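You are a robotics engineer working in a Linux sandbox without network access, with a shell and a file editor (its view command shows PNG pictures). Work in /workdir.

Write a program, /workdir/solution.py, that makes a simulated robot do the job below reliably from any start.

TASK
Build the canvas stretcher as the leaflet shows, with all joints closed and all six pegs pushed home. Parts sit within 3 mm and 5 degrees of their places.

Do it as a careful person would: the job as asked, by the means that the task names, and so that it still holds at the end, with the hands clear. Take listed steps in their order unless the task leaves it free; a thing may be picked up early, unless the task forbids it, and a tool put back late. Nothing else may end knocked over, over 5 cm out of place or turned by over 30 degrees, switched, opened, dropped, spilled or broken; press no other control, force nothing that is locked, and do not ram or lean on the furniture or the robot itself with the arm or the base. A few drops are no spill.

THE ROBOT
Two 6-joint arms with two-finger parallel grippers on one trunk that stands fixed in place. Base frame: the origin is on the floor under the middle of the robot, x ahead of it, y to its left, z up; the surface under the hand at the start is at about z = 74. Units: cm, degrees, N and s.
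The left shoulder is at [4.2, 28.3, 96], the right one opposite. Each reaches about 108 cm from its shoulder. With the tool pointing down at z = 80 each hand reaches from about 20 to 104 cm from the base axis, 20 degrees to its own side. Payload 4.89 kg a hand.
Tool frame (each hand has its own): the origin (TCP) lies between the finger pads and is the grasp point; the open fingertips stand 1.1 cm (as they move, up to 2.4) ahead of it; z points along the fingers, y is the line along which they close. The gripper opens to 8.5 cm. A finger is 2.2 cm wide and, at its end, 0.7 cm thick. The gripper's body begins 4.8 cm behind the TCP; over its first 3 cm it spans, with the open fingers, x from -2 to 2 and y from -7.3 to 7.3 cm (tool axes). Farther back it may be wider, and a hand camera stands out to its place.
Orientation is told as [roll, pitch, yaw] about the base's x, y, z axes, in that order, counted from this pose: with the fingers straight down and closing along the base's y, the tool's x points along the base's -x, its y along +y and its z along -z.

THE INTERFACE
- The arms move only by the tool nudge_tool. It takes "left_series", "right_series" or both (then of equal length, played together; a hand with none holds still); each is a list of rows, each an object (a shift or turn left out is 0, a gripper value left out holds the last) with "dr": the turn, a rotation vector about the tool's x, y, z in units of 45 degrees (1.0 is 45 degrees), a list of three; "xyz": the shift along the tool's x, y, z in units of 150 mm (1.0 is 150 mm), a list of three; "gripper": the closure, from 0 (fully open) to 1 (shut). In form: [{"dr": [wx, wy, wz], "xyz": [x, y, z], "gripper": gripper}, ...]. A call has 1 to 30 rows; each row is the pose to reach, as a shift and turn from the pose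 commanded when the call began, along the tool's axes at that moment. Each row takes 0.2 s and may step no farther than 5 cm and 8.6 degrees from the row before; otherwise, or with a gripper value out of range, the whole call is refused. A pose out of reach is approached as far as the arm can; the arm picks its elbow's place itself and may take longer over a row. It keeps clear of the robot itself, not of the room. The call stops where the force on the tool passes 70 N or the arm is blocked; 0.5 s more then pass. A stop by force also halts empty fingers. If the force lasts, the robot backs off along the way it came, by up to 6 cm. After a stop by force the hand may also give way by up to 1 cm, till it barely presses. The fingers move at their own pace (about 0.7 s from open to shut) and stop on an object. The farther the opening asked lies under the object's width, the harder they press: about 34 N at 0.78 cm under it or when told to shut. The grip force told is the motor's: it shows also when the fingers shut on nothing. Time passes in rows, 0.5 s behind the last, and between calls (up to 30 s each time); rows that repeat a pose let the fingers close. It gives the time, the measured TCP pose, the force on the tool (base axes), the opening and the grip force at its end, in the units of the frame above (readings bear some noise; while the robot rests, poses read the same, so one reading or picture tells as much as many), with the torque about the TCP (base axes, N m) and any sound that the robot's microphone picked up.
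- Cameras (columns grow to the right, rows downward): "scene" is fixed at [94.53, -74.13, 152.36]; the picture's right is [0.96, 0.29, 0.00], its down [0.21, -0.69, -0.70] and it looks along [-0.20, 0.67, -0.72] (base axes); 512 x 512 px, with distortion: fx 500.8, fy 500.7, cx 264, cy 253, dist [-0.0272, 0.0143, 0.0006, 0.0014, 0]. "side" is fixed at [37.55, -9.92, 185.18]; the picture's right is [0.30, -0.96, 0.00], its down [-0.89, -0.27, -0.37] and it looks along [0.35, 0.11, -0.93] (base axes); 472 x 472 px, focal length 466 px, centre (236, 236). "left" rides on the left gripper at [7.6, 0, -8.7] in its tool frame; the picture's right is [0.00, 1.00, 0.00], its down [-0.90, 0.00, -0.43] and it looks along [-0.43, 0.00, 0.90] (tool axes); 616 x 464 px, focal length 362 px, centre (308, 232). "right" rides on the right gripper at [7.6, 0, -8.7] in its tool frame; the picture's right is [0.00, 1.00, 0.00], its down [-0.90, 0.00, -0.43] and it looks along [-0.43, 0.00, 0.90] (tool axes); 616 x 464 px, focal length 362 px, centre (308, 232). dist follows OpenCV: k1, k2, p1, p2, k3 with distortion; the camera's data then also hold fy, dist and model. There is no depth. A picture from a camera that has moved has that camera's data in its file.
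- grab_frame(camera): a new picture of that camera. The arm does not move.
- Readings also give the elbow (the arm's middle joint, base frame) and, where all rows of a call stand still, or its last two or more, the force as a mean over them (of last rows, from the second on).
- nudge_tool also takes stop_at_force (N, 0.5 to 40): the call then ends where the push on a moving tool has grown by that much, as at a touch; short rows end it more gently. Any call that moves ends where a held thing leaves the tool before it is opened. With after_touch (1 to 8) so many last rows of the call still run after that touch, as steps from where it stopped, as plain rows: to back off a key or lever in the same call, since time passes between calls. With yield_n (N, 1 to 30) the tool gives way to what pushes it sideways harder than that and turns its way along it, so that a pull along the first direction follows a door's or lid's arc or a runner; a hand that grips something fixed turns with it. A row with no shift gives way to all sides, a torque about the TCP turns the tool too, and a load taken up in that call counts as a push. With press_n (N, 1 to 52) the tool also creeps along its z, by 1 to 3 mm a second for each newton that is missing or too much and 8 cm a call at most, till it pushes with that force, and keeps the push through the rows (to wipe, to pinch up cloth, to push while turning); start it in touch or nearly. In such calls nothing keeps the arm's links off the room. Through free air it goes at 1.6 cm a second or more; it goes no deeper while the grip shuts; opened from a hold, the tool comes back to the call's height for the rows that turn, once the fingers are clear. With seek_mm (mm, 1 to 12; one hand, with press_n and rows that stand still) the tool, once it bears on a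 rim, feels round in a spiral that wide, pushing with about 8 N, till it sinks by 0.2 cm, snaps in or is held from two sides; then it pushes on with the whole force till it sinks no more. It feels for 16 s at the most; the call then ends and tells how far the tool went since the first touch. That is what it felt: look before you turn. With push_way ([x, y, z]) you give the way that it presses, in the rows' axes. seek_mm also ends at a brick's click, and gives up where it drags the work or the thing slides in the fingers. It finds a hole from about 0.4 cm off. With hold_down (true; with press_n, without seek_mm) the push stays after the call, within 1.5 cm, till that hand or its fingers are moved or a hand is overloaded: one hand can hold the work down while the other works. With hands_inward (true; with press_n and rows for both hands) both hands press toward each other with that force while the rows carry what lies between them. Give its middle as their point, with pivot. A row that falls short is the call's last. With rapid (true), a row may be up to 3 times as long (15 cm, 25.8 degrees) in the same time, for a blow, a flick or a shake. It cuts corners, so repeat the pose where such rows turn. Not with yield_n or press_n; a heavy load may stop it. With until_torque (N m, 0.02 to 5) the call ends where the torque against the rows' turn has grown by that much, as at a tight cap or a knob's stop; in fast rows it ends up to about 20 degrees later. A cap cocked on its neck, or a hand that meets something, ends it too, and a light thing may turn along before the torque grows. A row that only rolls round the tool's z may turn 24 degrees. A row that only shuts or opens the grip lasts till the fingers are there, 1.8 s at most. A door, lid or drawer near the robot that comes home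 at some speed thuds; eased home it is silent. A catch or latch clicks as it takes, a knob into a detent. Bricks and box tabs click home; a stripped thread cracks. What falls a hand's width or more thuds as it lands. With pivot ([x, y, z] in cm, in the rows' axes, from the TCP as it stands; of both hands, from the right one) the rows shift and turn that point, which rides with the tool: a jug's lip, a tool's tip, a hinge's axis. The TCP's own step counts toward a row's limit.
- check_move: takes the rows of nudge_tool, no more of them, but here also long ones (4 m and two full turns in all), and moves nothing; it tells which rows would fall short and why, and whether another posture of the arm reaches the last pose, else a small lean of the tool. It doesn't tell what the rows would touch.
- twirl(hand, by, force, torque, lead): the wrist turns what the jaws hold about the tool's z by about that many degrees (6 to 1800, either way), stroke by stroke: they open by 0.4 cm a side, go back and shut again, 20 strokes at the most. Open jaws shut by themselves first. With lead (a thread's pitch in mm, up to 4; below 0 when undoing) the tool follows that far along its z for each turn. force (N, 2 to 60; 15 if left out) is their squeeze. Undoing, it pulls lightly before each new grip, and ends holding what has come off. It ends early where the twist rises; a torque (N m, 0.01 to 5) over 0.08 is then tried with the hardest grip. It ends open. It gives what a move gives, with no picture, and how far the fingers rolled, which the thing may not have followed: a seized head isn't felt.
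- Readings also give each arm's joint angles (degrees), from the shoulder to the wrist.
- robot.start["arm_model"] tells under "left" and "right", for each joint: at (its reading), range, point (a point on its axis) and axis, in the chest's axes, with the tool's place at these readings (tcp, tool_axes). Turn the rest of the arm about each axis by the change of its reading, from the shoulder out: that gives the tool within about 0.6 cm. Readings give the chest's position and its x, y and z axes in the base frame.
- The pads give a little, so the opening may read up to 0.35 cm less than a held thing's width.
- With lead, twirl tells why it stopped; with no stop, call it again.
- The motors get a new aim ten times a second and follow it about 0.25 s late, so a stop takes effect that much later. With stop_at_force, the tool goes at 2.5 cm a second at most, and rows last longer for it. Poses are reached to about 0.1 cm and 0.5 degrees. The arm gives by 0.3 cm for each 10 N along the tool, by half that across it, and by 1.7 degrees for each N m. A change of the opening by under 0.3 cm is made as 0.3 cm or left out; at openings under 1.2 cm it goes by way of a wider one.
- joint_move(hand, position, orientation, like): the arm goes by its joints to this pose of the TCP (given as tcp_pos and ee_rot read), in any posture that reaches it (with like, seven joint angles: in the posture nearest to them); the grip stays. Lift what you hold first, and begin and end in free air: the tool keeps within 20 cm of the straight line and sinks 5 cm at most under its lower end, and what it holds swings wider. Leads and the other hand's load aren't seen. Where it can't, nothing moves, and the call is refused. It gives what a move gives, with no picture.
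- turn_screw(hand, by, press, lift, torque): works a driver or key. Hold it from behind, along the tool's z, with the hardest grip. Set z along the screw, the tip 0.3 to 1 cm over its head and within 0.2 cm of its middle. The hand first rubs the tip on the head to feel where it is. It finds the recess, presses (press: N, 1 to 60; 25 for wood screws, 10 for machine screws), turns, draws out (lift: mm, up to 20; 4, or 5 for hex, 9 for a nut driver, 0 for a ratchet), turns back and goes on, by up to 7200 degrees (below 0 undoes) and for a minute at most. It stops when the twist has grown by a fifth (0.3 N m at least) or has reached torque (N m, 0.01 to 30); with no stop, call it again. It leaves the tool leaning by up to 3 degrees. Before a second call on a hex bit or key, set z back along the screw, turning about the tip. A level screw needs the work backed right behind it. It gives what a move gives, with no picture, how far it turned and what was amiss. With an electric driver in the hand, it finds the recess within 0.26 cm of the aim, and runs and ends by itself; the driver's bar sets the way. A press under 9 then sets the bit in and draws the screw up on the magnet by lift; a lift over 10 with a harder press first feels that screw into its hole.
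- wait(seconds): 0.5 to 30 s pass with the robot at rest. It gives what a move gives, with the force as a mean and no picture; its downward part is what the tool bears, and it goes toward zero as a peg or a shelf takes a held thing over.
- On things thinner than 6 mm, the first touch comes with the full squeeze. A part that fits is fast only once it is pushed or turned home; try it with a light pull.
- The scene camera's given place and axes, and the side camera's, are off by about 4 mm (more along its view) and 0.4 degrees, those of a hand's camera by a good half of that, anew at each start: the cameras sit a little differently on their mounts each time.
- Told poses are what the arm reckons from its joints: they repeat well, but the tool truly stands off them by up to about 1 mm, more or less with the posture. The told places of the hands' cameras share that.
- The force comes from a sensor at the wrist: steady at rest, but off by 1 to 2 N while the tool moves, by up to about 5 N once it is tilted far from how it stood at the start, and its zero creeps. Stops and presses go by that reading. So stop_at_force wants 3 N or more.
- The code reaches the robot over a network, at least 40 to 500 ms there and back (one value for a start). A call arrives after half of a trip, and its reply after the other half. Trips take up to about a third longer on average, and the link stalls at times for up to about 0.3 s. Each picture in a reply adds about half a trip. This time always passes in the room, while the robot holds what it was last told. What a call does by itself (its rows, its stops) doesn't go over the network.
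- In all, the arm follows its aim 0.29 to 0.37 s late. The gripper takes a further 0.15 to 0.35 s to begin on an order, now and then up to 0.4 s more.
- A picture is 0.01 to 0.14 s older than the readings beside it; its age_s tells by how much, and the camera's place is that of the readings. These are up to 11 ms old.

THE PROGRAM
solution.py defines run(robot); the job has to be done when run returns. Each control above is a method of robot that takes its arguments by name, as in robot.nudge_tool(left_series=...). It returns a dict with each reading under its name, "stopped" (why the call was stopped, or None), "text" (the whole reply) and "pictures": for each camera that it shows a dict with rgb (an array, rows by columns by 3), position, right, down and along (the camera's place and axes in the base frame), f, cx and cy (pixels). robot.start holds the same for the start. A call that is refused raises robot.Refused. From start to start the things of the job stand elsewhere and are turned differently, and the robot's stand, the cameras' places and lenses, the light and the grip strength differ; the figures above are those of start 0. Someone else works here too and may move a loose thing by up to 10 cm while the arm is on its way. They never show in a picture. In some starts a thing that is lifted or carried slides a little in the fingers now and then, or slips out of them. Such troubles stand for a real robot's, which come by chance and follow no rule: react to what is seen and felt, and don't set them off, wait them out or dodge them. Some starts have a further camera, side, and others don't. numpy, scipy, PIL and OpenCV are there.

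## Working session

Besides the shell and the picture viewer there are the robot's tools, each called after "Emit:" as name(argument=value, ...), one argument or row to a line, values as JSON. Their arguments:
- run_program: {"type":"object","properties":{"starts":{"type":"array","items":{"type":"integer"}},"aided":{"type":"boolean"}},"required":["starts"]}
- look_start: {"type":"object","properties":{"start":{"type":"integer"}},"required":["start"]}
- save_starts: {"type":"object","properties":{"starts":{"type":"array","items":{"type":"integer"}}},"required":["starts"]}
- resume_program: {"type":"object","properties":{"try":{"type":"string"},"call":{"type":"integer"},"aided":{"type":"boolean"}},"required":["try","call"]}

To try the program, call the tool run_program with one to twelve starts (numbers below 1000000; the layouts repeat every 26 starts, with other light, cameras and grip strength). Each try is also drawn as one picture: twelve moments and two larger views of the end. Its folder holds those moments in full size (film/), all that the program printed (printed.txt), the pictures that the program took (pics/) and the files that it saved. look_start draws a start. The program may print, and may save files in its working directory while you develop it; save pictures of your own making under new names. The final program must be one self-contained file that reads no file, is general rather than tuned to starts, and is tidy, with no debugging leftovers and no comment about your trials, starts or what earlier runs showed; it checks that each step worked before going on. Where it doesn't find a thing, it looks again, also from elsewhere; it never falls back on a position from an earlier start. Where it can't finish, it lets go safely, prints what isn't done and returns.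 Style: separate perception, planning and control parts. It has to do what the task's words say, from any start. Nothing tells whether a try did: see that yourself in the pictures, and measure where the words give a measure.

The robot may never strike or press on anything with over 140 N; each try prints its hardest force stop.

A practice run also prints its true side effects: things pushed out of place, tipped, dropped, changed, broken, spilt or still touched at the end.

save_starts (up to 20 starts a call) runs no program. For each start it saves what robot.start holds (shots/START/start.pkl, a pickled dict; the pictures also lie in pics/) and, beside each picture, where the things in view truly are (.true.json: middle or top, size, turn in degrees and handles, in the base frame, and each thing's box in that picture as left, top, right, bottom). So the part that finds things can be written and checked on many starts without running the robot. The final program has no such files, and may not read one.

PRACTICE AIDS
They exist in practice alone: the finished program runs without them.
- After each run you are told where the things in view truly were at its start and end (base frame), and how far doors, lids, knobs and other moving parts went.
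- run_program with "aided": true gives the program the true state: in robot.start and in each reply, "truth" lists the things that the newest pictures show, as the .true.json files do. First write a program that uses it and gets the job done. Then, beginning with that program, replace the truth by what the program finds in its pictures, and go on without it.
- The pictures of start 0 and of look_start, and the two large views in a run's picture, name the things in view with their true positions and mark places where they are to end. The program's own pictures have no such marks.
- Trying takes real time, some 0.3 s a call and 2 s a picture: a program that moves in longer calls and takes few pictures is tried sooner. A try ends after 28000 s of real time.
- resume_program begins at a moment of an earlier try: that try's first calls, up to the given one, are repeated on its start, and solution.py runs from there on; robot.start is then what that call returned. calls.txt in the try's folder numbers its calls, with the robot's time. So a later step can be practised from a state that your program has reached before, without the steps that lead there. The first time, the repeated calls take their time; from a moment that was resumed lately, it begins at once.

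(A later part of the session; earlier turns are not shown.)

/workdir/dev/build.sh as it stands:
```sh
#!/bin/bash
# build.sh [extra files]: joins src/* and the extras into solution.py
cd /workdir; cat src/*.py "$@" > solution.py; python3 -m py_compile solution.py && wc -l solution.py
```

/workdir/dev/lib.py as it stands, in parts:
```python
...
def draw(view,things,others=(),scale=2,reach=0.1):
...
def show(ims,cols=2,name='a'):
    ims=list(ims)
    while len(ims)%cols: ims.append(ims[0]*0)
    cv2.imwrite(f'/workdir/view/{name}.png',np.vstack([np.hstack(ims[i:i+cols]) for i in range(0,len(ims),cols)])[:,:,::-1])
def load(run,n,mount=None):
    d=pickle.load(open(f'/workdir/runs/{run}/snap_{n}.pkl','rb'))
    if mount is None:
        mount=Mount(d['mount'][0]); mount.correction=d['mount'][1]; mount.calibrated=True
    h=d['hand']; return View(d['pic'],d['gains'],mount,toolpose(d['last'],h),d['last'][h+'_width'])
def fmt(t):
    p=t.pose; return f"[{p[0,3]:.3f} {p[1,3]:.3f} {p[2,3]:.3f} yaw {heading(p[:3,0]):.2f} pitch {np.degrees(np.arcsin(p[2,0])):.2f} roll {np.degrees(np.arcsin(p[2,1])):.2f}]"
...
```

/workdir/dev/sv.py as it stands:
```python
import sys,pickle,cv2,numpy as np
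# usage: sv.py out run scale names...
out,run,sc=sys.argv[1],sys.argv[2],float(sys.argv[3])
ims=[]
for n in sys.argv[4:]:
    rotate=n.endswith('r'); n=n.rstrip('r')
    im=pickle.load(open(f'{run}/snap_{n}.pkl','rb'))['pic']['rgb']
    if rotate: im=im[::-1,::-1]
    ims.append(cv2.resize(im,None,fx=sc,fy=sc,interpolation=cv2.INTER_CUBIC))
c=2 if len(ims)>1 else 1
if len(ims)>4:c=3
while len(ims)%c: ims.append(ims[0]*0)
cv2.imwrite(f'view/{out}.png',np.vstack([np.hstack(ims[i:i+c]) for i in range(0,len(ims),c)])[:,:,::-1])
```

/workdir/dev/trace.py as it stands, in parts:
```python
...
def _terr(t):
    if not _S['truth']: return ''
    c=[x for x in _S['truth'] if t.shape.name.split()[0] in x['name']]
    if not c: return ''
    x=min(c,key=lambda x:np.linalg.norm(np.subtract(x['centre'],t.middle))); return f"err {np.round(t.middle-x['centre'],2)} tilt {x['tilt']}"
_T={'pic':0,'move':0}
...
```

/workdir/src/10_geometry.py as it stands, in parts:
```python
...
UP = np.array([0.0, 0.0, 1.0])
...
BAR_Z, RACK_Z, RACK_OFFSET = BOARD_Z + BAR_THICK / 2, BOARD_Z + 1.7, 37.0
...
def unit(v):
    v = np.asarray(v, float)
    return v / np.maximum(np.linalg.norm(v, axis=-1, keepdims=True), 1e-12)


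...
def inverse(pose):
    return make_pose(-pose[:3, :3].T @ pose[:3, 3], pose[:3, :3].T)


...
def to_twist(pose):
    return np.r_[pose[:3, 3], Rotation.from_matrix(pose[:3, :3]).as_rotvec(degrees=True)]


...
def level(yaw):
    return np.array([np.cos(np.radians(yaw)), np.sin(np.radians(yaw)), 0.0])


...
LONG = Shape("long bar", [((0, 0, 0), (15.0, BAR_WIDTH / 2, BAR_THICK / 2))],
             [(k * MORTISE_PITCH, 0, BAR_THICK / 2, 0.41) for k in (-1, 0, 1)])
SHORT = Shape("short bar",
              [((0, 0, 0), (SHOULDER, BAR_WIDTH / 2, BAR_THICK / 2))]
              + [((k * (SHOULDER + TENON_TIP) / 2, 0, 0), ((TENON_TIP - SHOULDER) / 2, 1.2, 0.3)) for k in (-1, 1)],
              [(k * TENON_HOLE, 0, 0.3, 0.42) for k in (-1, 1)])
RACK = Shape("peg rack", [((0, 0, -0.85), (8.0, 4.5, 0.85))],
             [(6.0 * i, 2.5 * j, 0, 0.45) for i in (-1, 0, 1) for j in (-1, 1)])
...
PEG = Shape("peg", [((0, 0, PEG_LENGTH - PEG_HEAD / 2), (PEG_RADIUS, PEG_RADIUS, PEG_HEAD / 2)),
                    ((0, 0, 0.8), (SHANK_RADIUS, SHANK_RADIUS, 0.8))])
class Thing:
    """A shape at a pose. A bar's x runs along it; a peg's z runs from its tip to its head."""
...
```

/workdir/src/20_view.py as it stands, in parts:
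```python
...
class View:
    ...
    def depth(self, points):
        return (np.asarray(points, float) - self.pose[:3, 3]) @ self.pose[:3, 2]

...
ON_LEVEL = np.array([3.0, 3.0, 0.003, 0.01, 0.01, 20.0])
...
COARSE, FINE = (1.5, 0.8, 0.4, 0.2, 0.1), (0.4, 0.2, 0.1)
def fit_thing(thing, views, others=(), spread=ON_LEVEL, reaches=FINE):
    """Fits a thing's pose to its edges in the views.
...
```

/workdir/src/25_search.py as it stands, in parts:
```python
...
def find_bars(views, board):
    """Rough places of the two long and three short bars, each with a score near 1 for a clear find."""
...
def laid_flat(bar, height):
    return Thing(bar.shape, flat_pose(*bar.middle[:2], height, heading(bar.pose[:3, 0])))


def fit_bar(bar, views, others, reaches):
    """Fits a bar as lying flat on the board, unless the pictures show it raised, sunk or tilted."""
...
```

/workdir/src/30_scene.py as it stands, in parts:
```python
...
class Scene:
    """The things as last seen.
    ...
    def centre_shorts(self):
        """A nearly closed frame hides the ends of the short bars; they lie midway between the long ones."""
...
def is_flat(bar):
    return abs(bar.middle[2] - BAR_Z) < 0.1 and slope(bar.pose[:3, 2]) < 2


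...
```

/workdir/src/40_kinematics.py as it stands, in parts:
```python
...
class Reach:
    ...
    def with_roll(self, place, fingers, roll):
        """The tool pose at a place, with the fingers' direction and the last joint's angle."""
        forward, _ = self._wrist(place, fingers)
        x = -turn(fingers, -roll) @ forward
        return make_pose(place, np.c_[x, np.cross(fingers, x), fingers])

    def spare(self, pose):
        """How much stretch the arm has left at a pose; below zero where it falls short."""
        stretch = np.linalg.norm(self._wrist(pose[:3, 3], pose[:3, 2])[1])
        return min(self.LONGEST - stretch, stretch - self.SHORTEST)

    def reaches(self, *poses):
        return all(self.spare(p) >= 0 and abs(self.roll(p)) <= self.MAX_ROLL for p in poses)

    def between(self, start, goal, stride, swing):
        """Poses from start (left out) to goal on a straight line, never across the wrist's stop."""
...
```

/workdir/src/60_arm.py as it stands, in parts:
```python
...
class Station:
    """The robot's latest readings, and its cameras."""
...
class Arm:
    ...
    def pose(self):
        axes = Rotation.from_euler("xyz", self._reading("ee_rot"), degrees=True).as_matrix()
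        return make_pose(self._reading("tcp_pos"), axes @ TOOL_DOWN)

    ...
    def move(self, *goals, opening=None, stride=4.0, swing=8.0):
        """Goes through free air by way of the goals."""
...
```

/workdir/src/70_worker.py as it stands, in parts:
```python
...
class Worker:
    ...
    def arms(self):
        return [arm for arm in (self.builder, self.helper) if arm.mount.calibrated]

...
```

View /workdir/view/a.png

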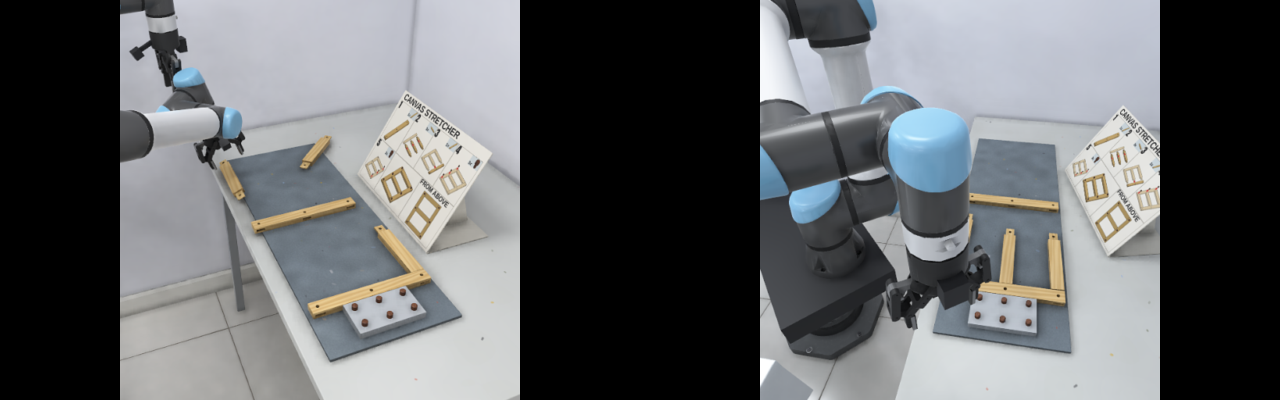

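```bash
cd /workdir; cat > dev/e7.py <<'E'

def run(robot):
    st=Station(robot); arm=st.arms['right']
    def ok(goal):
        mid=arm.reach.with_roll(goal[:3,3]*(1,1,0)+100*UP,-UP,arm.reach.roll(goal))
        poses=arm.reach.between(arm.aim,mid,12,25)+arm.reach.between(mid,goal,6,25)
        rows=[]
        for p in poses:
            t=to_twist(inverse(arm.aim)@p); rows.append({'xyz':(t[:3]/15).tolist(),'dr':(t[3:]/45).tolist()})
        t=robot.check_move(right_series=rows)['text']
        return 'ok' if 'every row' in t else t[t.find('(')+1:][:60]
    for h in (-60,-30,0):
        for roll in (-90,0,90,170):
            o=[]
            for r in (34,31,28,25):
                g=arm.reach.with_roll(arm.reach.base*(1,1,0)+r*level(h)+77.5*UP,-UP,roll)
                a=ok(g); o.append(f'{r}({arm.reach.spare(g)+24:.0f}):{a}')
                if a!='ok': break
            print(h,roll,o[-2:])
    for name,arm in st.arms.items():
        for r in (34,30,26):
            g=arm.reach.with_roll(arm.reach.base+r*level(arm.first_heading+arm.reach.side*15)+14*UP,-UP,0)
            arm.move(g); print(name,r,arm.pose[:3,3],st.readings[name+'_elbow'],st.readings[name+'_joint angles'])
E
dev/build.sh dev/e7.py
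```

```text
2098 solution.py
```

Emit:
run_program(
  starts=[10],
  aided=true,
)

```text
start 10: the program ran to its end; ended at 24 s after 54 calls; force stops 0; side effects: none; picture: runs/016_start10/film.png
truly, at the start (base frame, cm): long stretcher bar middle [38.7, -68.9, 75.8], turned -152.0 degrees; short stretcher bar middle [78.7, -20.3, 75.8], turned -147.0 degrees; short stretcher bar middle [79.9, -31.8, 75.8], turned -135.0 degrees; short stretcher bar middle [88.8, -35.7, 75.8], turned -139.0 degrees; stretcher peg middle [45.7, -61.2, 76.3], turned 80.0 degrees; stretcher peg middle [41.0, -59.0, 76.3], turned -107.0 degrees; stretcher peg middle [21.5, -70.8, 76.3], turned -111.0 degrees; stretcher peg middle [39.3, -52.9, 76.3], turned -70.0 degrees; stretcher peg middle [28.8, -70.5, 76.3], turned -135.0 degrees; stretcher peg middle [44.3, -53.7, 76.3], turned 177.0 degrees; long stretcher bar middle [61.5, -48.8, 75.8], turned -111.0 degrees
truly, at the end (base frame, cm): long stretcher bar middle [38.7, -68.9, 75.8], turned -152.0 degrees; short stretcher bar middle [78.7, -20.3, 75.8], turned -147.0 degrees; short stretcher bar middle [79.9, -31.8, 75.8], turned -135.0 degrees; short stretcher bar middle [88.8, -35.7, 75.8], turned -139.0 degrees; stretcher peg middle [45.7, -61.2, 76.3], turned 80.0 degrees; stretcher peg middle [41.0, -59.0, 76.3], turned -107.0 degrees; stretcher peg middle [21.5, -70.8, 76.3], turned -111.0 degrees; stretcher peg middle [39.3, -52.9, 76.3], turned -70.0 degrees; stretcher peg middle [28.8, -70.5, 76.3], turned -135.0 degrees; stretcher peg middle [44.3, -53.7, 76.3], turned 177.0 degrees; long stretcher bar middle [61.5, -48.8, 75.8], turned -111.0 degrees
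-60 -90 ['28(16):ok', '25(12):row 8: joint 6 at its end (1 is at the shoulder); short by 0']
-60 0 ['28(16):ok', "25(12):row 8: the arm would meet the robot's body; short by 4.8 cm "]
-60 90 ['28(16):ok', "25(12):row 6: the arm would meet the robot's body; short by 4.8 cm "]
-60 170 ['28(16):ok', "25(12):row 8: the arm would meet the robot's body; short by 4.8 cm "]
-30 -90 ['28(16):ok', "25(12):row 12: the arm would meet the robot's body; short by 4.9 cm"]
-30 0 ['28(16):ok', "25(12):row 8: the arm would meet the robot's body; short by 4.9 cm "]
-30 90 ['28(16):ok', "25(12):row 7: the arm would meet the robot's body; short by 4.9 cm "]
-30 170 ['28(16):ok', "25(12):row 11: the arm would meet the robot's body; short by 4.9 cm"]
0 -90 ['28(16):ok', "25(12):row 12: the arm would meet the robot's body; short by 4.9 cm"]
0 0 ['28(16):ok', "25(12):row 8: the arm would meet the robot's body; short by 4.9 cm "]
0 90 ['28(16):ok', "25(12):row 9: the arm would meet the robot's body; short by 4.9 cm "]
0 170 ['28(16):ok', "25(12):row 13: the arm would meet the robot's body; short by 4.9 cm"]
left 34 [ 33.3   21.77 110.04] [-11.59, 45.51, 134.5] [13.4, -24.9, 0.0, 115.3, 90.3, 90.1, 0.2]
left 30 [ 30.19  24.17 109.96] [-16.2, 45.13, 132.1] [9.8, -31.8, 0.0, 118.9, 87.5, 89.9, -0.3]
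left 26 [ 26.93  26.57 110.07] [-20.52, 43.81, 129.19] [5.4, -38.7, 0.0, 121.2, 82.5, 90.0, 0.0]
right 34 [  4.88 -75.98 109.99] [14.21, -26.0, 134.51] [-115.0, -25.1, 0.0, 115.5, 90.6, 90.1, 0.2]
right 30 [  5.07 -72.   110.03] [17.19, -22.72, 132.21] [-118.3, -31.6, 0.0, 118.6, 87.0, 90.0, -0.3]
right 26 [  5.19 -67.97 110.04] [21.1, -19.98, 129.12] [-123.0, -38.8, 0.0, 121.3, 82.5, 89.8, -0.2]
```

```bash
cd /workdir; cat > dev/e7.py <<'E'

def run(robot):
    st=Station(robot); arm=st.arms['right']; left=st.arms['left']
    def ok(arm,goal):
        mid=arm.reach.with_roll(goal[:3,3]+8*UP,goal[:3,2],arm.reach.roll(goal))
        poses=arm.reach.between(arm.aim,mid,8,25)+arm.reach.between(mid,goal,6,25)
        rows=[]
        for p in poses:
            t=to_twist(inverse(arm.aim)@p); rows.append({'xyz':(t[:3]/15).tolist(),'dr':(t[3:]/45).tolist()})
        t=robot.check_move(**{arm.name+'_series':rows})['text']
        return 'ok' if 'every row' in t else 'OTHER' if 'other arm' in t else 'x'
    for a,o in ((arm,left),(left,arm)):
        g=o.reach.with_roll(o.reach.base+30*level(o.reach.side*4)+14*UP,-UP,0); o.move(g); print('rest',o.pose[:3,3])
        a.move(a.reach.with_roll(np.array([70,-10*o.reach.side,95]),-UP,0))
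        for x,y in ((66,42),(60,42),(60,35),(60,28),(60,20),(54,35),(54,25),(48,20)):
            row=[]
            for fingers in (-UP,unit((0.3,0,-1)),unit((0.6,0,-1)),unit((0,-0.5*o.reach.side,-1)),unit((0,0.5*o.reach.side,-1))):
                p=a.reach.with_roll(np.array([x,y*o.reach.side,78.]),fingers,0)
                w=p[:3,3]-24.2*fingers
                row.append(f"{np.linalg.norm((w-g[:3,3])[:2]):.0f}:{ok(a,p) if a.reach.reaches(p) else '-'}")
            print(a.name,x,y,row)
E
dev/build.sh dev/e7.py
python - <<'E'
import sys; sys.path.insert(0,'/workdir/dev')
E
```

```text
2096 solution.py
```

Emit:
run_program(
  starts=[9],
  aided=true,
)

```text
start 9: the program ran to its end; ended at 16 s after 56 calls; force stops 0; side effects: none; picture: runs/017_start9/film.png
truly, at the start (base frame, cm): long stretcher bar middle [73.5, -7.9, 75.8], turned 69.0 degrees; short stretcher bar middle [62.1, 30.0, 75.5], turned -90.0 degrees; short stretcher bar middle [77.9, 32.1, 75.8], turned -82.0 degrees; short stretcher bar middle [92.7, 35.6, 75.8], turned 47.0 degrees; stretcher peg middle [70.0, -30.6, 76.3], turned 45.0 degrees; stretcher peg middle [89.5, -35.4, 76.3], turned -47.0 degrees; stretcher peg middle [74.3, -30.4, 76.3], turned 114.0 degrees; stretcher peg middle [90.1, -44.1, 76.3], turned -147.0 degrees; stretcher peg middle [93.6, -40.1, 76.3], turned -51.0 degrees; stretcher peg middle [66.7, -19.2, 76.3], turned 159.0 degrees; long stretcher bar middle [79.0, 10.0, 75.8], turned -90.0 degrees; stretcher work board middle [79.0, -1.0, 75.3], turned -90.0 degrees
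truly, at the end (base frame, cm): long stretcher bar middle [73.5, -7.9, 75.8], turned 69.0 degrees; short stretcher bar middle [62.1, 30.0, 75.5], turned -90.0 degrees; short stretcher bar middle [77.9, 32.1, 75.8], turned -82.0 degrees; short stretcher bar middle [92.7, 35.6, 75.8], turned 47.0 degrees; stretcher peg middle [70.0, -30.6, 76.3], turned 45.0 degrees; stretcher peg middle [89.5, -35.4, 76.3], turned -47.0 degrees; stretcher peg middle [74.3, -30.4, 76.3], turned 114.0 degrees; stretcher peg middle [90.1, -44.1, 76.3], turned -147.0 degrees; stretcher peg middle [93.6, -40.1, 76.3], turned -51.0 degrees; stretcher peg middle [66.7, -19.2, 76.3], turned 159.0 degrees; long stretcher bar middle [79.0, 10.0, 75.8], turned -90.0 degrees; stretcher work board middle [79.0, -1.0, 75.3], turned -90.0 degrees; stretcher leaflet middle [109.2, -2.2, 87.3], turned -91.0 degrees
rest [ 35.83  44.05 109.94]
right 66 42 ['30:-', '23:-', '18:-', '31:-', '33:-']
right 60 42 ['24:-', '17:-', '12:-', '26:-', '27:ok']
right 60 35 ['26:-', '19:ok', '15:ok', '24:-', '31:ok']
right 60 28 ['29:ok', '24:ok', '20:ok', '25:-', '36:ok']
right 60 20 ['34:ok', '30:ok', '27:ok', '28:ok', '42:ok']
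right 54 35 ['20:ok', '14:ok', '11:ok', '18:-', '27:ok']
right 54 25 ['26:ok', '22:ok', '20:ok', '20:-', '35:ok']
right 48 20 ['27:ok', '25:ok', '24:ok', '18:ok', '37:ok']
rest [ 36.01 -44.19 110.01]
left 66 42 ['30:-', '23:-', '18:-', '31:-', '33:-']
left 60 42 ['24:-', '17:-', '12:-', '26:-', '27:ok']
left 60 35 ['26:-', '19:ok', '15:ok', '24:-', '31:ok']
left 60 28 ['29:ok', '24:ok', '20:ok', '25:-', '36:ok']
left 60 20 ['34:ok', '30:ok', '27:ok', '28:ok', '42:ok']
left 54 35 ['20:ok', '14:ok', '11:ok', '18:-', '27:ok']
left 54 25 ['26:ok', '22:ok', '20:ok', '20:-', '35:ok']
left 48 20 ['27:ok', '25:ok', '24:ok', '18:ok', '37:ok']
```

```bash
cd /workdir; dev/build.sh dev/trace.py; grep -n -E "survey #|Looking again" runs/014_start12/printed.txt | head -12 | cut -c1-120; grep -n -E "survey #|Looking again" runs/014_start19/printed.txt | head -24 | cut -c1-120
```

```text
2155 solution.py
5:  58 < survey #27 
65:Looking again: the right hand lost what it held
68: 313 < survey #62 
133:Looking again: the right hand lost what it held
136: 601 < survey #111 
150:Looking again: a short bar is not seen where it should be
153: 651 < survey #124 
167:Looking again: things are not where they were
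170: 701 < survey #137 
184:Looking again: a long bar is not seen where it should be
187: 750 < survey #150 
197:Looking again: a peg rack is not seen where it should be
5:  58 < survey #27 
20:Looking again: things are not where they were
23: 108 < survey #42 
71:Looking again: a short bar is not seen where it should be
74: 303 < survey #74 
84:Looking again: the grip on a short bar failed
87: 338 < survey #85 
96:Looking again: a short bar is not seen where it should be
99: 366 < survey #97 
108:Looking again: a short bar is not seen where it should be
111: 394 < survey #109 
120:Looking again: a short bar is not seen where it should be
123: 423 < survey #121 
208:Looking again: a long bar is not seen where it should be
212: 775 < survey #172 
226:Looking again: a long bar is not seen where it should be
229: 821 < survey #185 
243:Looking again: a long bar is not seen where it should be
246: 870 < survey #198 
264:Looking again: a peg still stands 0.8 cm proud
267: 928 < survey #210 
277:Looking again: a peg rack is not seen where it should be
280: 955 < survey #222 
737:1257 < survey #343 
```

```bash
cd /workdir; sed -n 126,146p runs/014_start12/printed.txt | cut -c1-200; sed -n 200,222p runs/014_start19/printed.txt | cut -c1-200; python dev/sv.py a runs/014_start12 0.7 106 107 108 109 110 111
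```

```text
 552   < line_up #98 [-0.009 -0.051 -0.    -0.    -0.     0.082]
 555   · right {'stop_at_force': 6}  dF [-1.7  5.6  4.1] miss [-0.016  0.228 -0.03 ] w 3.4 
 562   < review #100 A [0.02 1.76 75.80 yaw 0.00] rack [84.04 -43.08 76.60 yaw 0.04] gaps {1: -0.003, 0: -0.017, -1: -0.002} tips [0.03, 0.04, -0.06] B [[0.01, 0.01, 0.01], [-0.04, -0.03, -0.03]]
 562 > set_peg long bar[ 84.055 -36.813  76.699]
 564   < inspect #101 right peg [[ 84.05 -40.46  76.4 ] axis [-0.  0.  1.]] err [ 0.05  0.04 -0.  ] tilt 0
 576   < take #101 right w 1.4 open 3.0 cost 3.1 at [ 84.04 -40.48  79.22] yaw -105 lean 0 F [ 0.2  0.6 -0.3]
 577   · right {} stopped in row 4 (righ dF [-0.1 -0.2 -0.6] miss [0.01  0.    0.041] w 0.24 
Looking again: the right hand lost what it held
 577 > recover 
 579 > survey 
 601 < survey #111 
          peg rack[84.00 -42.87 76.60 yaw 0.08]
          long bar[84.03 -36.74 75.80 yaw 0.09]
          long bar[84.03 -16.24 75.80 yaw 0.04]
          short bar[84.05 -26.49 75.80 yaw 90.03]
          short bar[97.30 -26.49 75.80 yaw 90.00]
          short bar[70.80 -26.48 76.16 yaw 89.92 p 0.4 r 35.3]
          [ 90.1 -40.5  76.4]/0 [ 78.1 -40.5  76.4]/0 [ 84.  -45.5  76.4]/0 [ 84.  -40.5  76.4]/0 [ 90.  -45.5  76.4]/0 [ 78.  -45.6  76.4]/0
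 601 > park long bar[84.03 -16.24 75.80 yaw 0.04]
 603   < inspect #112 right long bar [84.03 -16.27 75.80 yaw 0.03] err [ 0.03 -0.07  0.  ] tilt 0
 615   < take #112 right w 3.4 open 5.4 cost 2.4 at [ 79.58 -16.24  77.4 ] yaw 0 lean 0 F [ 1.1  1.6 -0.7]
 721 > press_peg ('first', -1)
 728   · right {'stop_at_force': 5} stopped in row 17 (rig dF [0.6 0.1 1. ] miss [-0.   -0.04  0.26] w 0.0 
 728   > press 48 at [ 75.73 -31.87  80.29]
 729     · right {'press_n': 48}  dF [-12.4  -0.7  45.4] miss [ 0.03  0.02 -0.09] w 0.0 
 729   < press #160 [ 75.76 -31.85  80.2 ] 
 730 > set_peg long bar[102.33  -31.768  76.7  ]
 732   < inspect #161 right peg [[ 95.06 -35.44  76.4 ] axis [0. 0. 1.]] err [ 0.06  0.06 -0.  ] tilt 0
 744   < take #161 right w 1.41 open 3.0 cost 5.5 at [ 94.69 -35.87  79.46] yaw -135 lean 24 F [-0.2  0.4  0. ]
Looking again: a long bar is not seen where it should be
 747 > recover 
 752   < put_down #162 [95.06 -35.44 75.00 yaw -0.00]
 753 > survey 
 775 < survey #172 
          peg rack[89.05 -38.03 76.60 yaw -0.07]
          long bar[88.98 -11.23 75.80 yaw -0.06]
          long bar[89.10 -31.81 75.80 yaw -0.09]
          short bar[89.02 -21.52 75.80 yaw 90.27]
          short bar[75.27 -21.40 75.00 yaw 89.59 p 1.3 r 15.3]
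          short bar[102.74 -21.26 75.13 yaw 91.02 p 1.5 r -15.4]
          [ 83.  -40.5  76.4]/0 [ 95.  -40.6  76.4]/0 [ 89.  -40.6  76.4]/0 [ 95.1 -35.5  76.4]/0 [ 75.7 -31.8  76.5]/0 [ 89.1 -31.9  76.5]/0
 775 > park short bar[75.27 -21.40 75.00 yaw 89.59 p 1.3 r 15.3]
 777   < inspect #173 right short bar [75.75 -21.40 75.80 yaw 90.11] err [0.05 0.1  0.  ] tilt 0
 783   < take #173 right w 3.39 open 5.4 cost 1.5 at [ 75.76 -22.88  77.47] yaw 90 lean 0 F [0.5 0.2 0.4]
```

View /workdir/view/a.png

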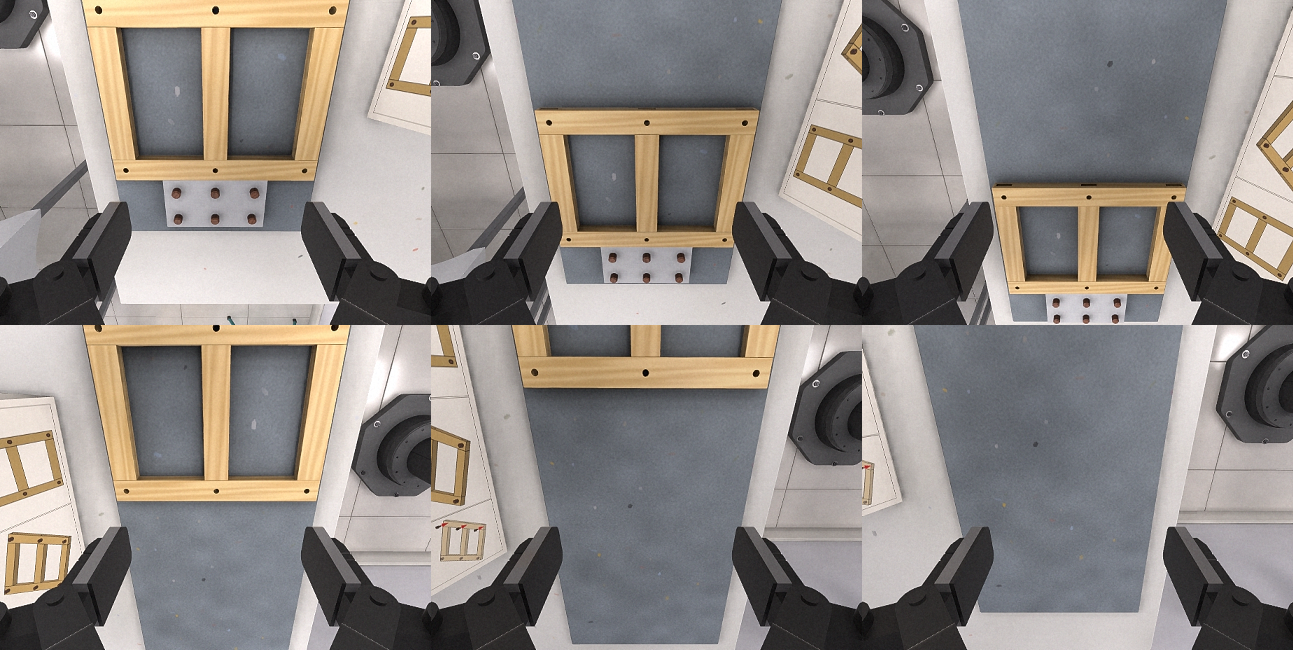

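```bash
cd /workdir/dev; cat >> lib.py <<'E'
SH={s.name:s for s in (LONG,SHORT,RACK,PEG)}
def snap(run,n): return pickle.load(open(f'/workdir/runs/{run}/snap_{n}.pkl','rb'))
def things(run,n): return [Thing(SH[a],b) for a,b in snap(run,n)['things']]
def scene_of(run,n):
    T=things(run,n); s=Scene(T[0]); s.bars=[t for t in T if t.shape in (LONG,SHORT)]; s.pegs=[t for t in T if t.shape is PEG]; return s
def terr(t,truth):
    c=[x for x in truth or () if t.shape.name.split()[0] in x['name']]
    if not c: return ''
    x=min(c,key=lambda x:np.linalg.norm(np.subtract(x['centre'],t.middle))); return f"err {np.round(t.middle-x['centre'],2)} tilt {x['tilt']}"
def survey_views(run,last):
    """views of the survey that ended with snap `last` (no calibration in between)"""
    ns=list(range(last-9,last+1)); d={'left':[],'right':[]}
    for n in ns: d[snap(run,n)['hand']].append(load(run,n))
    return d,[x for n in ns for x in snap(run,n)['truth'] or ()]
E
cat > t9.py <<'E'
from lib import *
for run,last in (('014_start12',111),('014_start19',172),('014_start19',97),('014_start9',0)):
    if not last: continue
    V,truth=survey_views(run,last); sc=scene_of(run,last); every=V['right']+V['left']
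    bars=[b for _,b in find_bars(every,sc.board)]; sc.bars=bars
    for bar in bars:
        for h in V:
            near=[v for v in V[h] if 0<v.depth(bar.middle)<50]
            if not near: continue
            o=sc.things(bar)
            flat=fit_thing(laid_flat(bar,BAR_Z),near,o,ON_LEVEL,COARSE); f=fit_bar(bar,near,o,COARSE)
            if flat[2]: print(run[4:],h,bar.shape.name[:5],fmt(flat[0])[:30],f'{flat[1]:.2f}/{flat[2]}',terr(flat[0],truth),'' if is_flat(f[0]) else f'FREE {f[1]:.2f}/{f[2]} '+fmt(f[0]))
run='014_start19'; ims=[]
for n in (162,):
    v=load(run,n); T=things(run,n); ims.append(draw(v,[t for t in T if t.shape is not PEG],scale=1))
    for t in T:
        if t.shape is LONG: print(fit_thing(t,[v],[x for x in T if x is not t],(1,1,.003,.01,.01,.3),(0.8,.4,.2,.1))[1:])
ims.append(draw(load(run,86),things(run,86)[1:6],scale=1))
show(ims)
E
python t9.py; sed -n 84,98p ../runs/014_start19/printed.txt | cut -c1-170
```

```text
start12 right long  [84.031 -36.744 75.801 yaw 0.0 0.96/423 err [0.03 0.06 0.  ] tilt 0 
start12 left long  [84.067 -15.861 75.800 yaw 0.0 0.94/79 err [ 0.07  0.34 -0.  ] tilt 0 
start12 right long  [84.035 -16.238 75.800 yaw 0.0 1.00/446 err [ 0.03 -0.04 -0.  ] tilt 0 
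start12 right short [84.051 -26.575 75.800 yaw 90. 1.00/257 err [ 0.05 -0.08  0.  ] tilt 0 
start12 right short [70.719 -24.005 75.800 yaw 89. 0.53/148 err [ 0.02  2.49 -0.  ] tilt 0 
start12 right short [97.300 -28.561 75.800 yaw 90. 0.58/117 err [-0.   -2.06  0.  ] tilt 0 
start19 left long  [88.842 -10.973 75.800 yaw -0. 0.84/124 err [-0.16  0.23 -0.  ] tilt 0 
start19 right long  [88.983 -11.226 75.800 yaw -0. 1.00/341 err [-0.02 -0.03 -0.  ] tilt 0 
start19 right long  [89.102 -31.805 75.800 yaw -0. 0.98/224 err [ 0.   -0.01 -0.  ] tilt 0 
start19 left short [88.867 -21.598 75.800 yaw 90. 1.00/29 err [-0.13 -0.1  -0.  ] tilt 0 
start19 right short [89.023 -21.597 75.800 yaw 90. 1.00/193 err [ 0.02 -0.1   0.  ] tilt 0 
start19 left short [75.650 -21.598 75.800 yaw 90. 1.00/34 err [-0.05 -0.1   0.  ] tilt 0 
start19 right short [75.721 -21.596 75.800 yaw 90. 1.00/123 err [ 0.02 -0.1  -0.  ] tilt 0 
start19 right short [102.334 -23.600 75.800 yaw 90 0.60/106 err [ 0.03 -2.1  -0.  ] tilt 0 
start19 left long  [89.011 2.596 75.799 yaw 0.26  0.83/158 err [-0.09  0.1  -0.  ] tilt 0 
start19 right long  [89.100 2.517 75.799 yaw 0.49  1.00/310 err [-0.    0.02 -0.  ] tilt 0 
start19 right long  [82.249 -31.784 75.800 yaw -0. 0.99/433 err [ 0.05  0.02 -0.  ] tilt 0 
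start19 left short [79.036 28.991 75.800 yaw 89.7 0.89/213 err [ 0.04 -0.01 -0.  ] tilt 0 
start19 right short [79.114 28.935 75.800 yaw 89.8 0.97/60 err [ 0.11 -0.07 -0.  ] tilt 0 
start19 left short [103.040 26.987 75.800 yaw 93. 0.84/167 err [-0.26 -0.11 -0.  ] tilt 0 
start19 right short [103.332 26.999 75.800 yaw 92. 1.00/32 err [ 0.03 -0.1  -0.  ] tilt 0 
start19 left short [90.873 32.063 75.800 yaw 100. 0.86/213 err [-0.03 -0.04 -0.  ] tilt 0 
start19 right short [91.015 32.034 75.800 yaw 100. 0.98/45 err [ 0.11 -0.07 -0.  ] tilt 0 
(0.0, 0)
(0.5882352941176471, 10)
Looking again: the grip on a short bar failed
 314 > recover 
 317 > survey 
 338 < survey #85 
          peg rack[88.96 -38.04 76.60 yaw 0.01]
          long bar[89.11 2.52 75.80 yaw 0.46]
          long bar[82.23 -31.76 75.80 yaw -0.27]
          short bar[79.03 28.97 75.80 yaw 89.77]
          short bar[103.03 26.96 75.80 yaw 93.16]
          short bar[90.86 32.06 75.80 yaw 100.27]
          [ 94.9 -40.6  76.4]/0 [ 82.9 -40.5  76.4]/0 [ 89.  -40.6  76.4]/0 [ 89.  -35.5  76.4]/0 [ 83.  -35.6  76.4]/0 [ 95.  -35.5  76.4]/0
 338 > bring short bar[103.03 26.96 75.80 yaw 93.16]
Looking again: a short bar is not seen where it should be
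 343 > recover 
 345 > survey 
```

View /workdir/view/a.png

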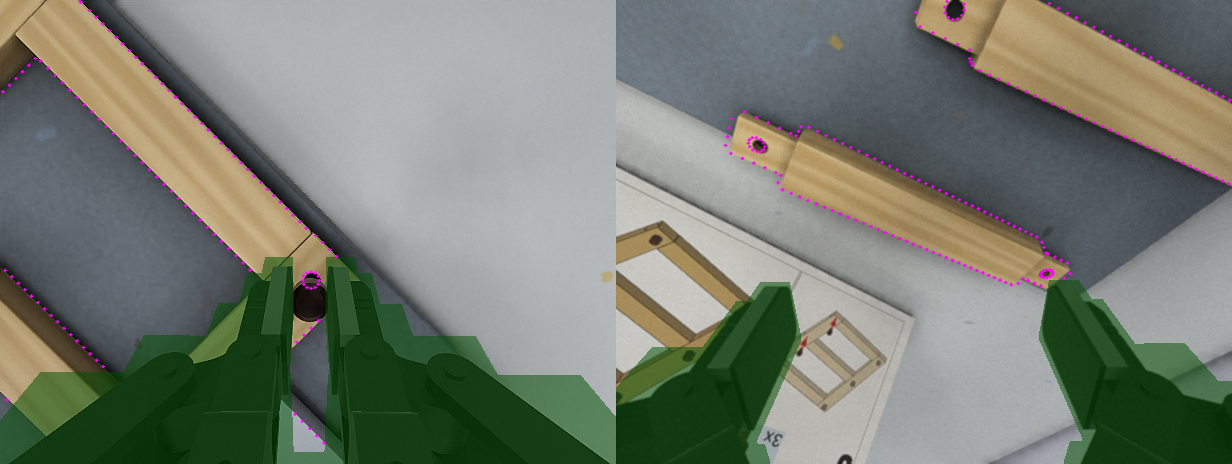

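```bash
cd /workdir; ls shots | tr '\n' ' '; cat dev/data.py; python - <<'E'
import sys; sys.path.insert(0,'dev')
import data
for n in (4,11): 
    for t in data.things(n)[:13]:
        if 'peg' in t['name'] and t['tilt']>5: print(n,t)
E
grep -h "held peg" runs/01[34]*/printed.txt | sed 's/[][]/ /g' | awk '{m=sqrt($7*$7+$8*$8+$9*$9); a=sqrt($11*$11+$12*$12+$13*$13); if (m>0.12||a>0.06) print; n++} END{print n}' | cut -c1-120; sed -n 60,65p runs/014_start12/printed.txt | cut -c1-160
```

```text
0 1 10 11 12 13 14 15 16 17 18 19 2 20 21 22 23 24 25 3 4 5 6 7 8 9 import pickle,json,glob,numpy as np
def start(s): return pickle.load(open(f'/workdir/shots/{s}/start.pkl','rb'))
def things(s):
    th={}
    for f in glob.glob(f'/workdir/shots/{s}/pics/*.true.json'):
        for t in json.load(open(f))['things']: th[(t['name'],tuple(t['centre']))]=t
    return [th[k] for k in sorted(th)]
4 {'name': 'stretcher peg', 'centre': [87.5, -48.9, 74.7], 'size': [1.4, 1.4, 2.8], 'yaw': 29.0, 'tilt': 90, 'foot_top_z': [73.8, 75.6]}
4 {'name': 'stretcher peg', 'centre': [94.3, -51.3, 74.7], 'size': [1.4, 1.4, 2.8], 'yaw': -90.0, 'tilt': 90, 'foot_top_z': [74.0, 75.4]}
11 {'name': 'stretcher peg', 'centre': [73.7, -29.6, 76.3], 'size': [1.4, 1.4, 2.8], 'yaw': -10.0, 'tilt': 180, 'foot_top_z': [74.9, 77.7]}
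 174     held peg #51 tip moved  -0.124 -0.04   0.007  axis  0.022 0.    0.    
 213     held peg #57 tip moved  -0.136  0.002 -0.028  axis  0.024 0.    0.005 
74
 270   < review #51 A [-6.59 1.76 75.80 yaw 0.32] rack [84.03 -43.02 76.60 yaw 0.03] gaps {}
 270 > bring short bar[87.33 8.69 75.80 yaw 88.82]
 272   < inspect #52 right short bar [87.31 8.71 75.80 yaw 88.79] err [ 0.01  0.01 -0.  ] tilt 0
 281   < take #52 right w 3.4 open 4.4 cost 4.2 at [87.23  7.43 77.75] yaw 89 lean 30 F [ 0.7 -0.6  0.8]
 288   · right {'stop_at_force': 10} stopped in row 11 (rig dF [0.1 0.1 1.4] miss [ 0.007 -0.014  1.832] w 2.19 
Looking again: the right hand lost what it held
```

```bash
cd /workdir/dev; cat > t9.py <<'E'
from lib import *
for run,last in (('014_start12',111),('014_start19',172),('014_start19',185),('014_start12',62)):
    V,truth=survey_views(run,last); sc=scene_of(run,last); every=V['right']+V['left']
    bars=[b for _,b in find_bars(every,sc.board)]; sc.bars=bars
    for bar in bars:
        fits=[]
        for h in V:
            near=[v for v in V[h] if 0<v.depth(bar.middle)<50]
            if not near: continue
            o=sc.things(bar)
            flat=fit_thing(laid_flat(bar,BAR_Z),near,o,ON_LEVEL,COARSE); f=fit_bar(bar,near,o,COARSE); fits.append(f)
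            if flat[2] and (flat[1]<0.9 or not is_flat(f[0])): print(run[4:],last,h,bar.shape.name[:5],fmt(bar)[:30],fmt(flat[0])[:30],f'{flat[1]:.2f}/{flat[2]}',terr(flat[0],truth),'' if is_flat(f[0]) else f'FREE {f[1]:.2f}/{f[2]} '+fmt(f[0]))
        bar.pose=max(fits,key=lambda f:f[1]*f[2])[0].pose; sc.centre_shorts()
for n in range(26):
    T=data.things(n); c=[sum(k in t['name'] for t in T) for k in ('long','short','r peg','rack')]
    if c[:3]!=[2,3,6]: print(n,c)
print({t['name'] for t in T})
E
python t9.py
```

```text
start12 111 right short [70.823 -26.501 75.800 yaw 90. [70.717 -24.289 75.800 yaw 89. 0.55/152 err [ 0.02  2.21 -0.  ] tilt 0 
start12 111 right short [97.223 -26.481 75.800 yaw 90. [97.295 -26.450 75.800 yaw 90. 0.64/112 err [-0.    0.05  0.  ] tilt 0 
start19 172 left long  [88.972 -11.098 75.800 yaw 0.0 [88.842 -10.973 75.800 yaw -0. 0.84/124 err [-0.16  0.23 -0.  ] tilt 0 
start19 172 right short [75.772 -21.516 75.800 yaw 90. [75.715 -20.123 75.800 yaw 90. 0.84/129 err [ 0.02  1.38 -0.  ] tilt 0 FREE 1.00/123 [75.589 -21.410 75.474 yaw 89.33 pitch 1.88 roll -2.37]
start19 172 right short [102.172 -21.516 75.800 yaw 90 [102.340 -23.575 75.800 yaw 90 0.61/113 err [ 0.04 -2.07 -0.  ] tilt 0 FREE 1.00/113 [102.760 -21.355 75.099 yaw 91.02 pitch 1.56 roll -15.81]
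start19 185 left long  [96.282 -10.735 75.800 yaw 89. [96.114 -10.722 75.800 yaw 90. 0.89/93 err [-0.19  0.08 -0.  ] tilt 0 
start19 185 left long  [75.582 -11.010 75.800 yaw 89. [75.514 -10.738 75.800 yaw 89. 0.67/65 err [-0.09  0.16  0.  ] tilt 0 FREE 0.78/103 [75.228 -10.734 75.970 yaw 89.31 pitch 0.23 roll -38.89]
start19 185 right long  [75.582 -11.010 75.800 yaw 89. [75.547 -10.890 75.800 yaw 89. 0.73/294 err [-0.05  0.01 -0.  ] tilt 0 
start12 62 left long  [81.005 9.481 75.800 yaw 90.03 [80.941 9.427 75.800 yaw 90.07 0.86/179 err [ 0.04  0.03 -0.  ] tilt 0 FREE 1.00/209 [80.909 9.436 75.498 yaw 90.07 pitch 0.07 roll -0.45]
start12 62 left short [72.006 7.376 75.800 yaw 90.03 [72.059 7.515 75.800 yaw 90.59 0.88/113 err [ 0.16  0.01 -0.  ] tilt 0 FREE 1.00/129 [71.926 7.500 75.475 yaw 90.51 pitch 0.06 roll 0.20]
{'short stretcher bar', 'stretcher peg', 'long stretcher bar', 'stretcher work board'}
```

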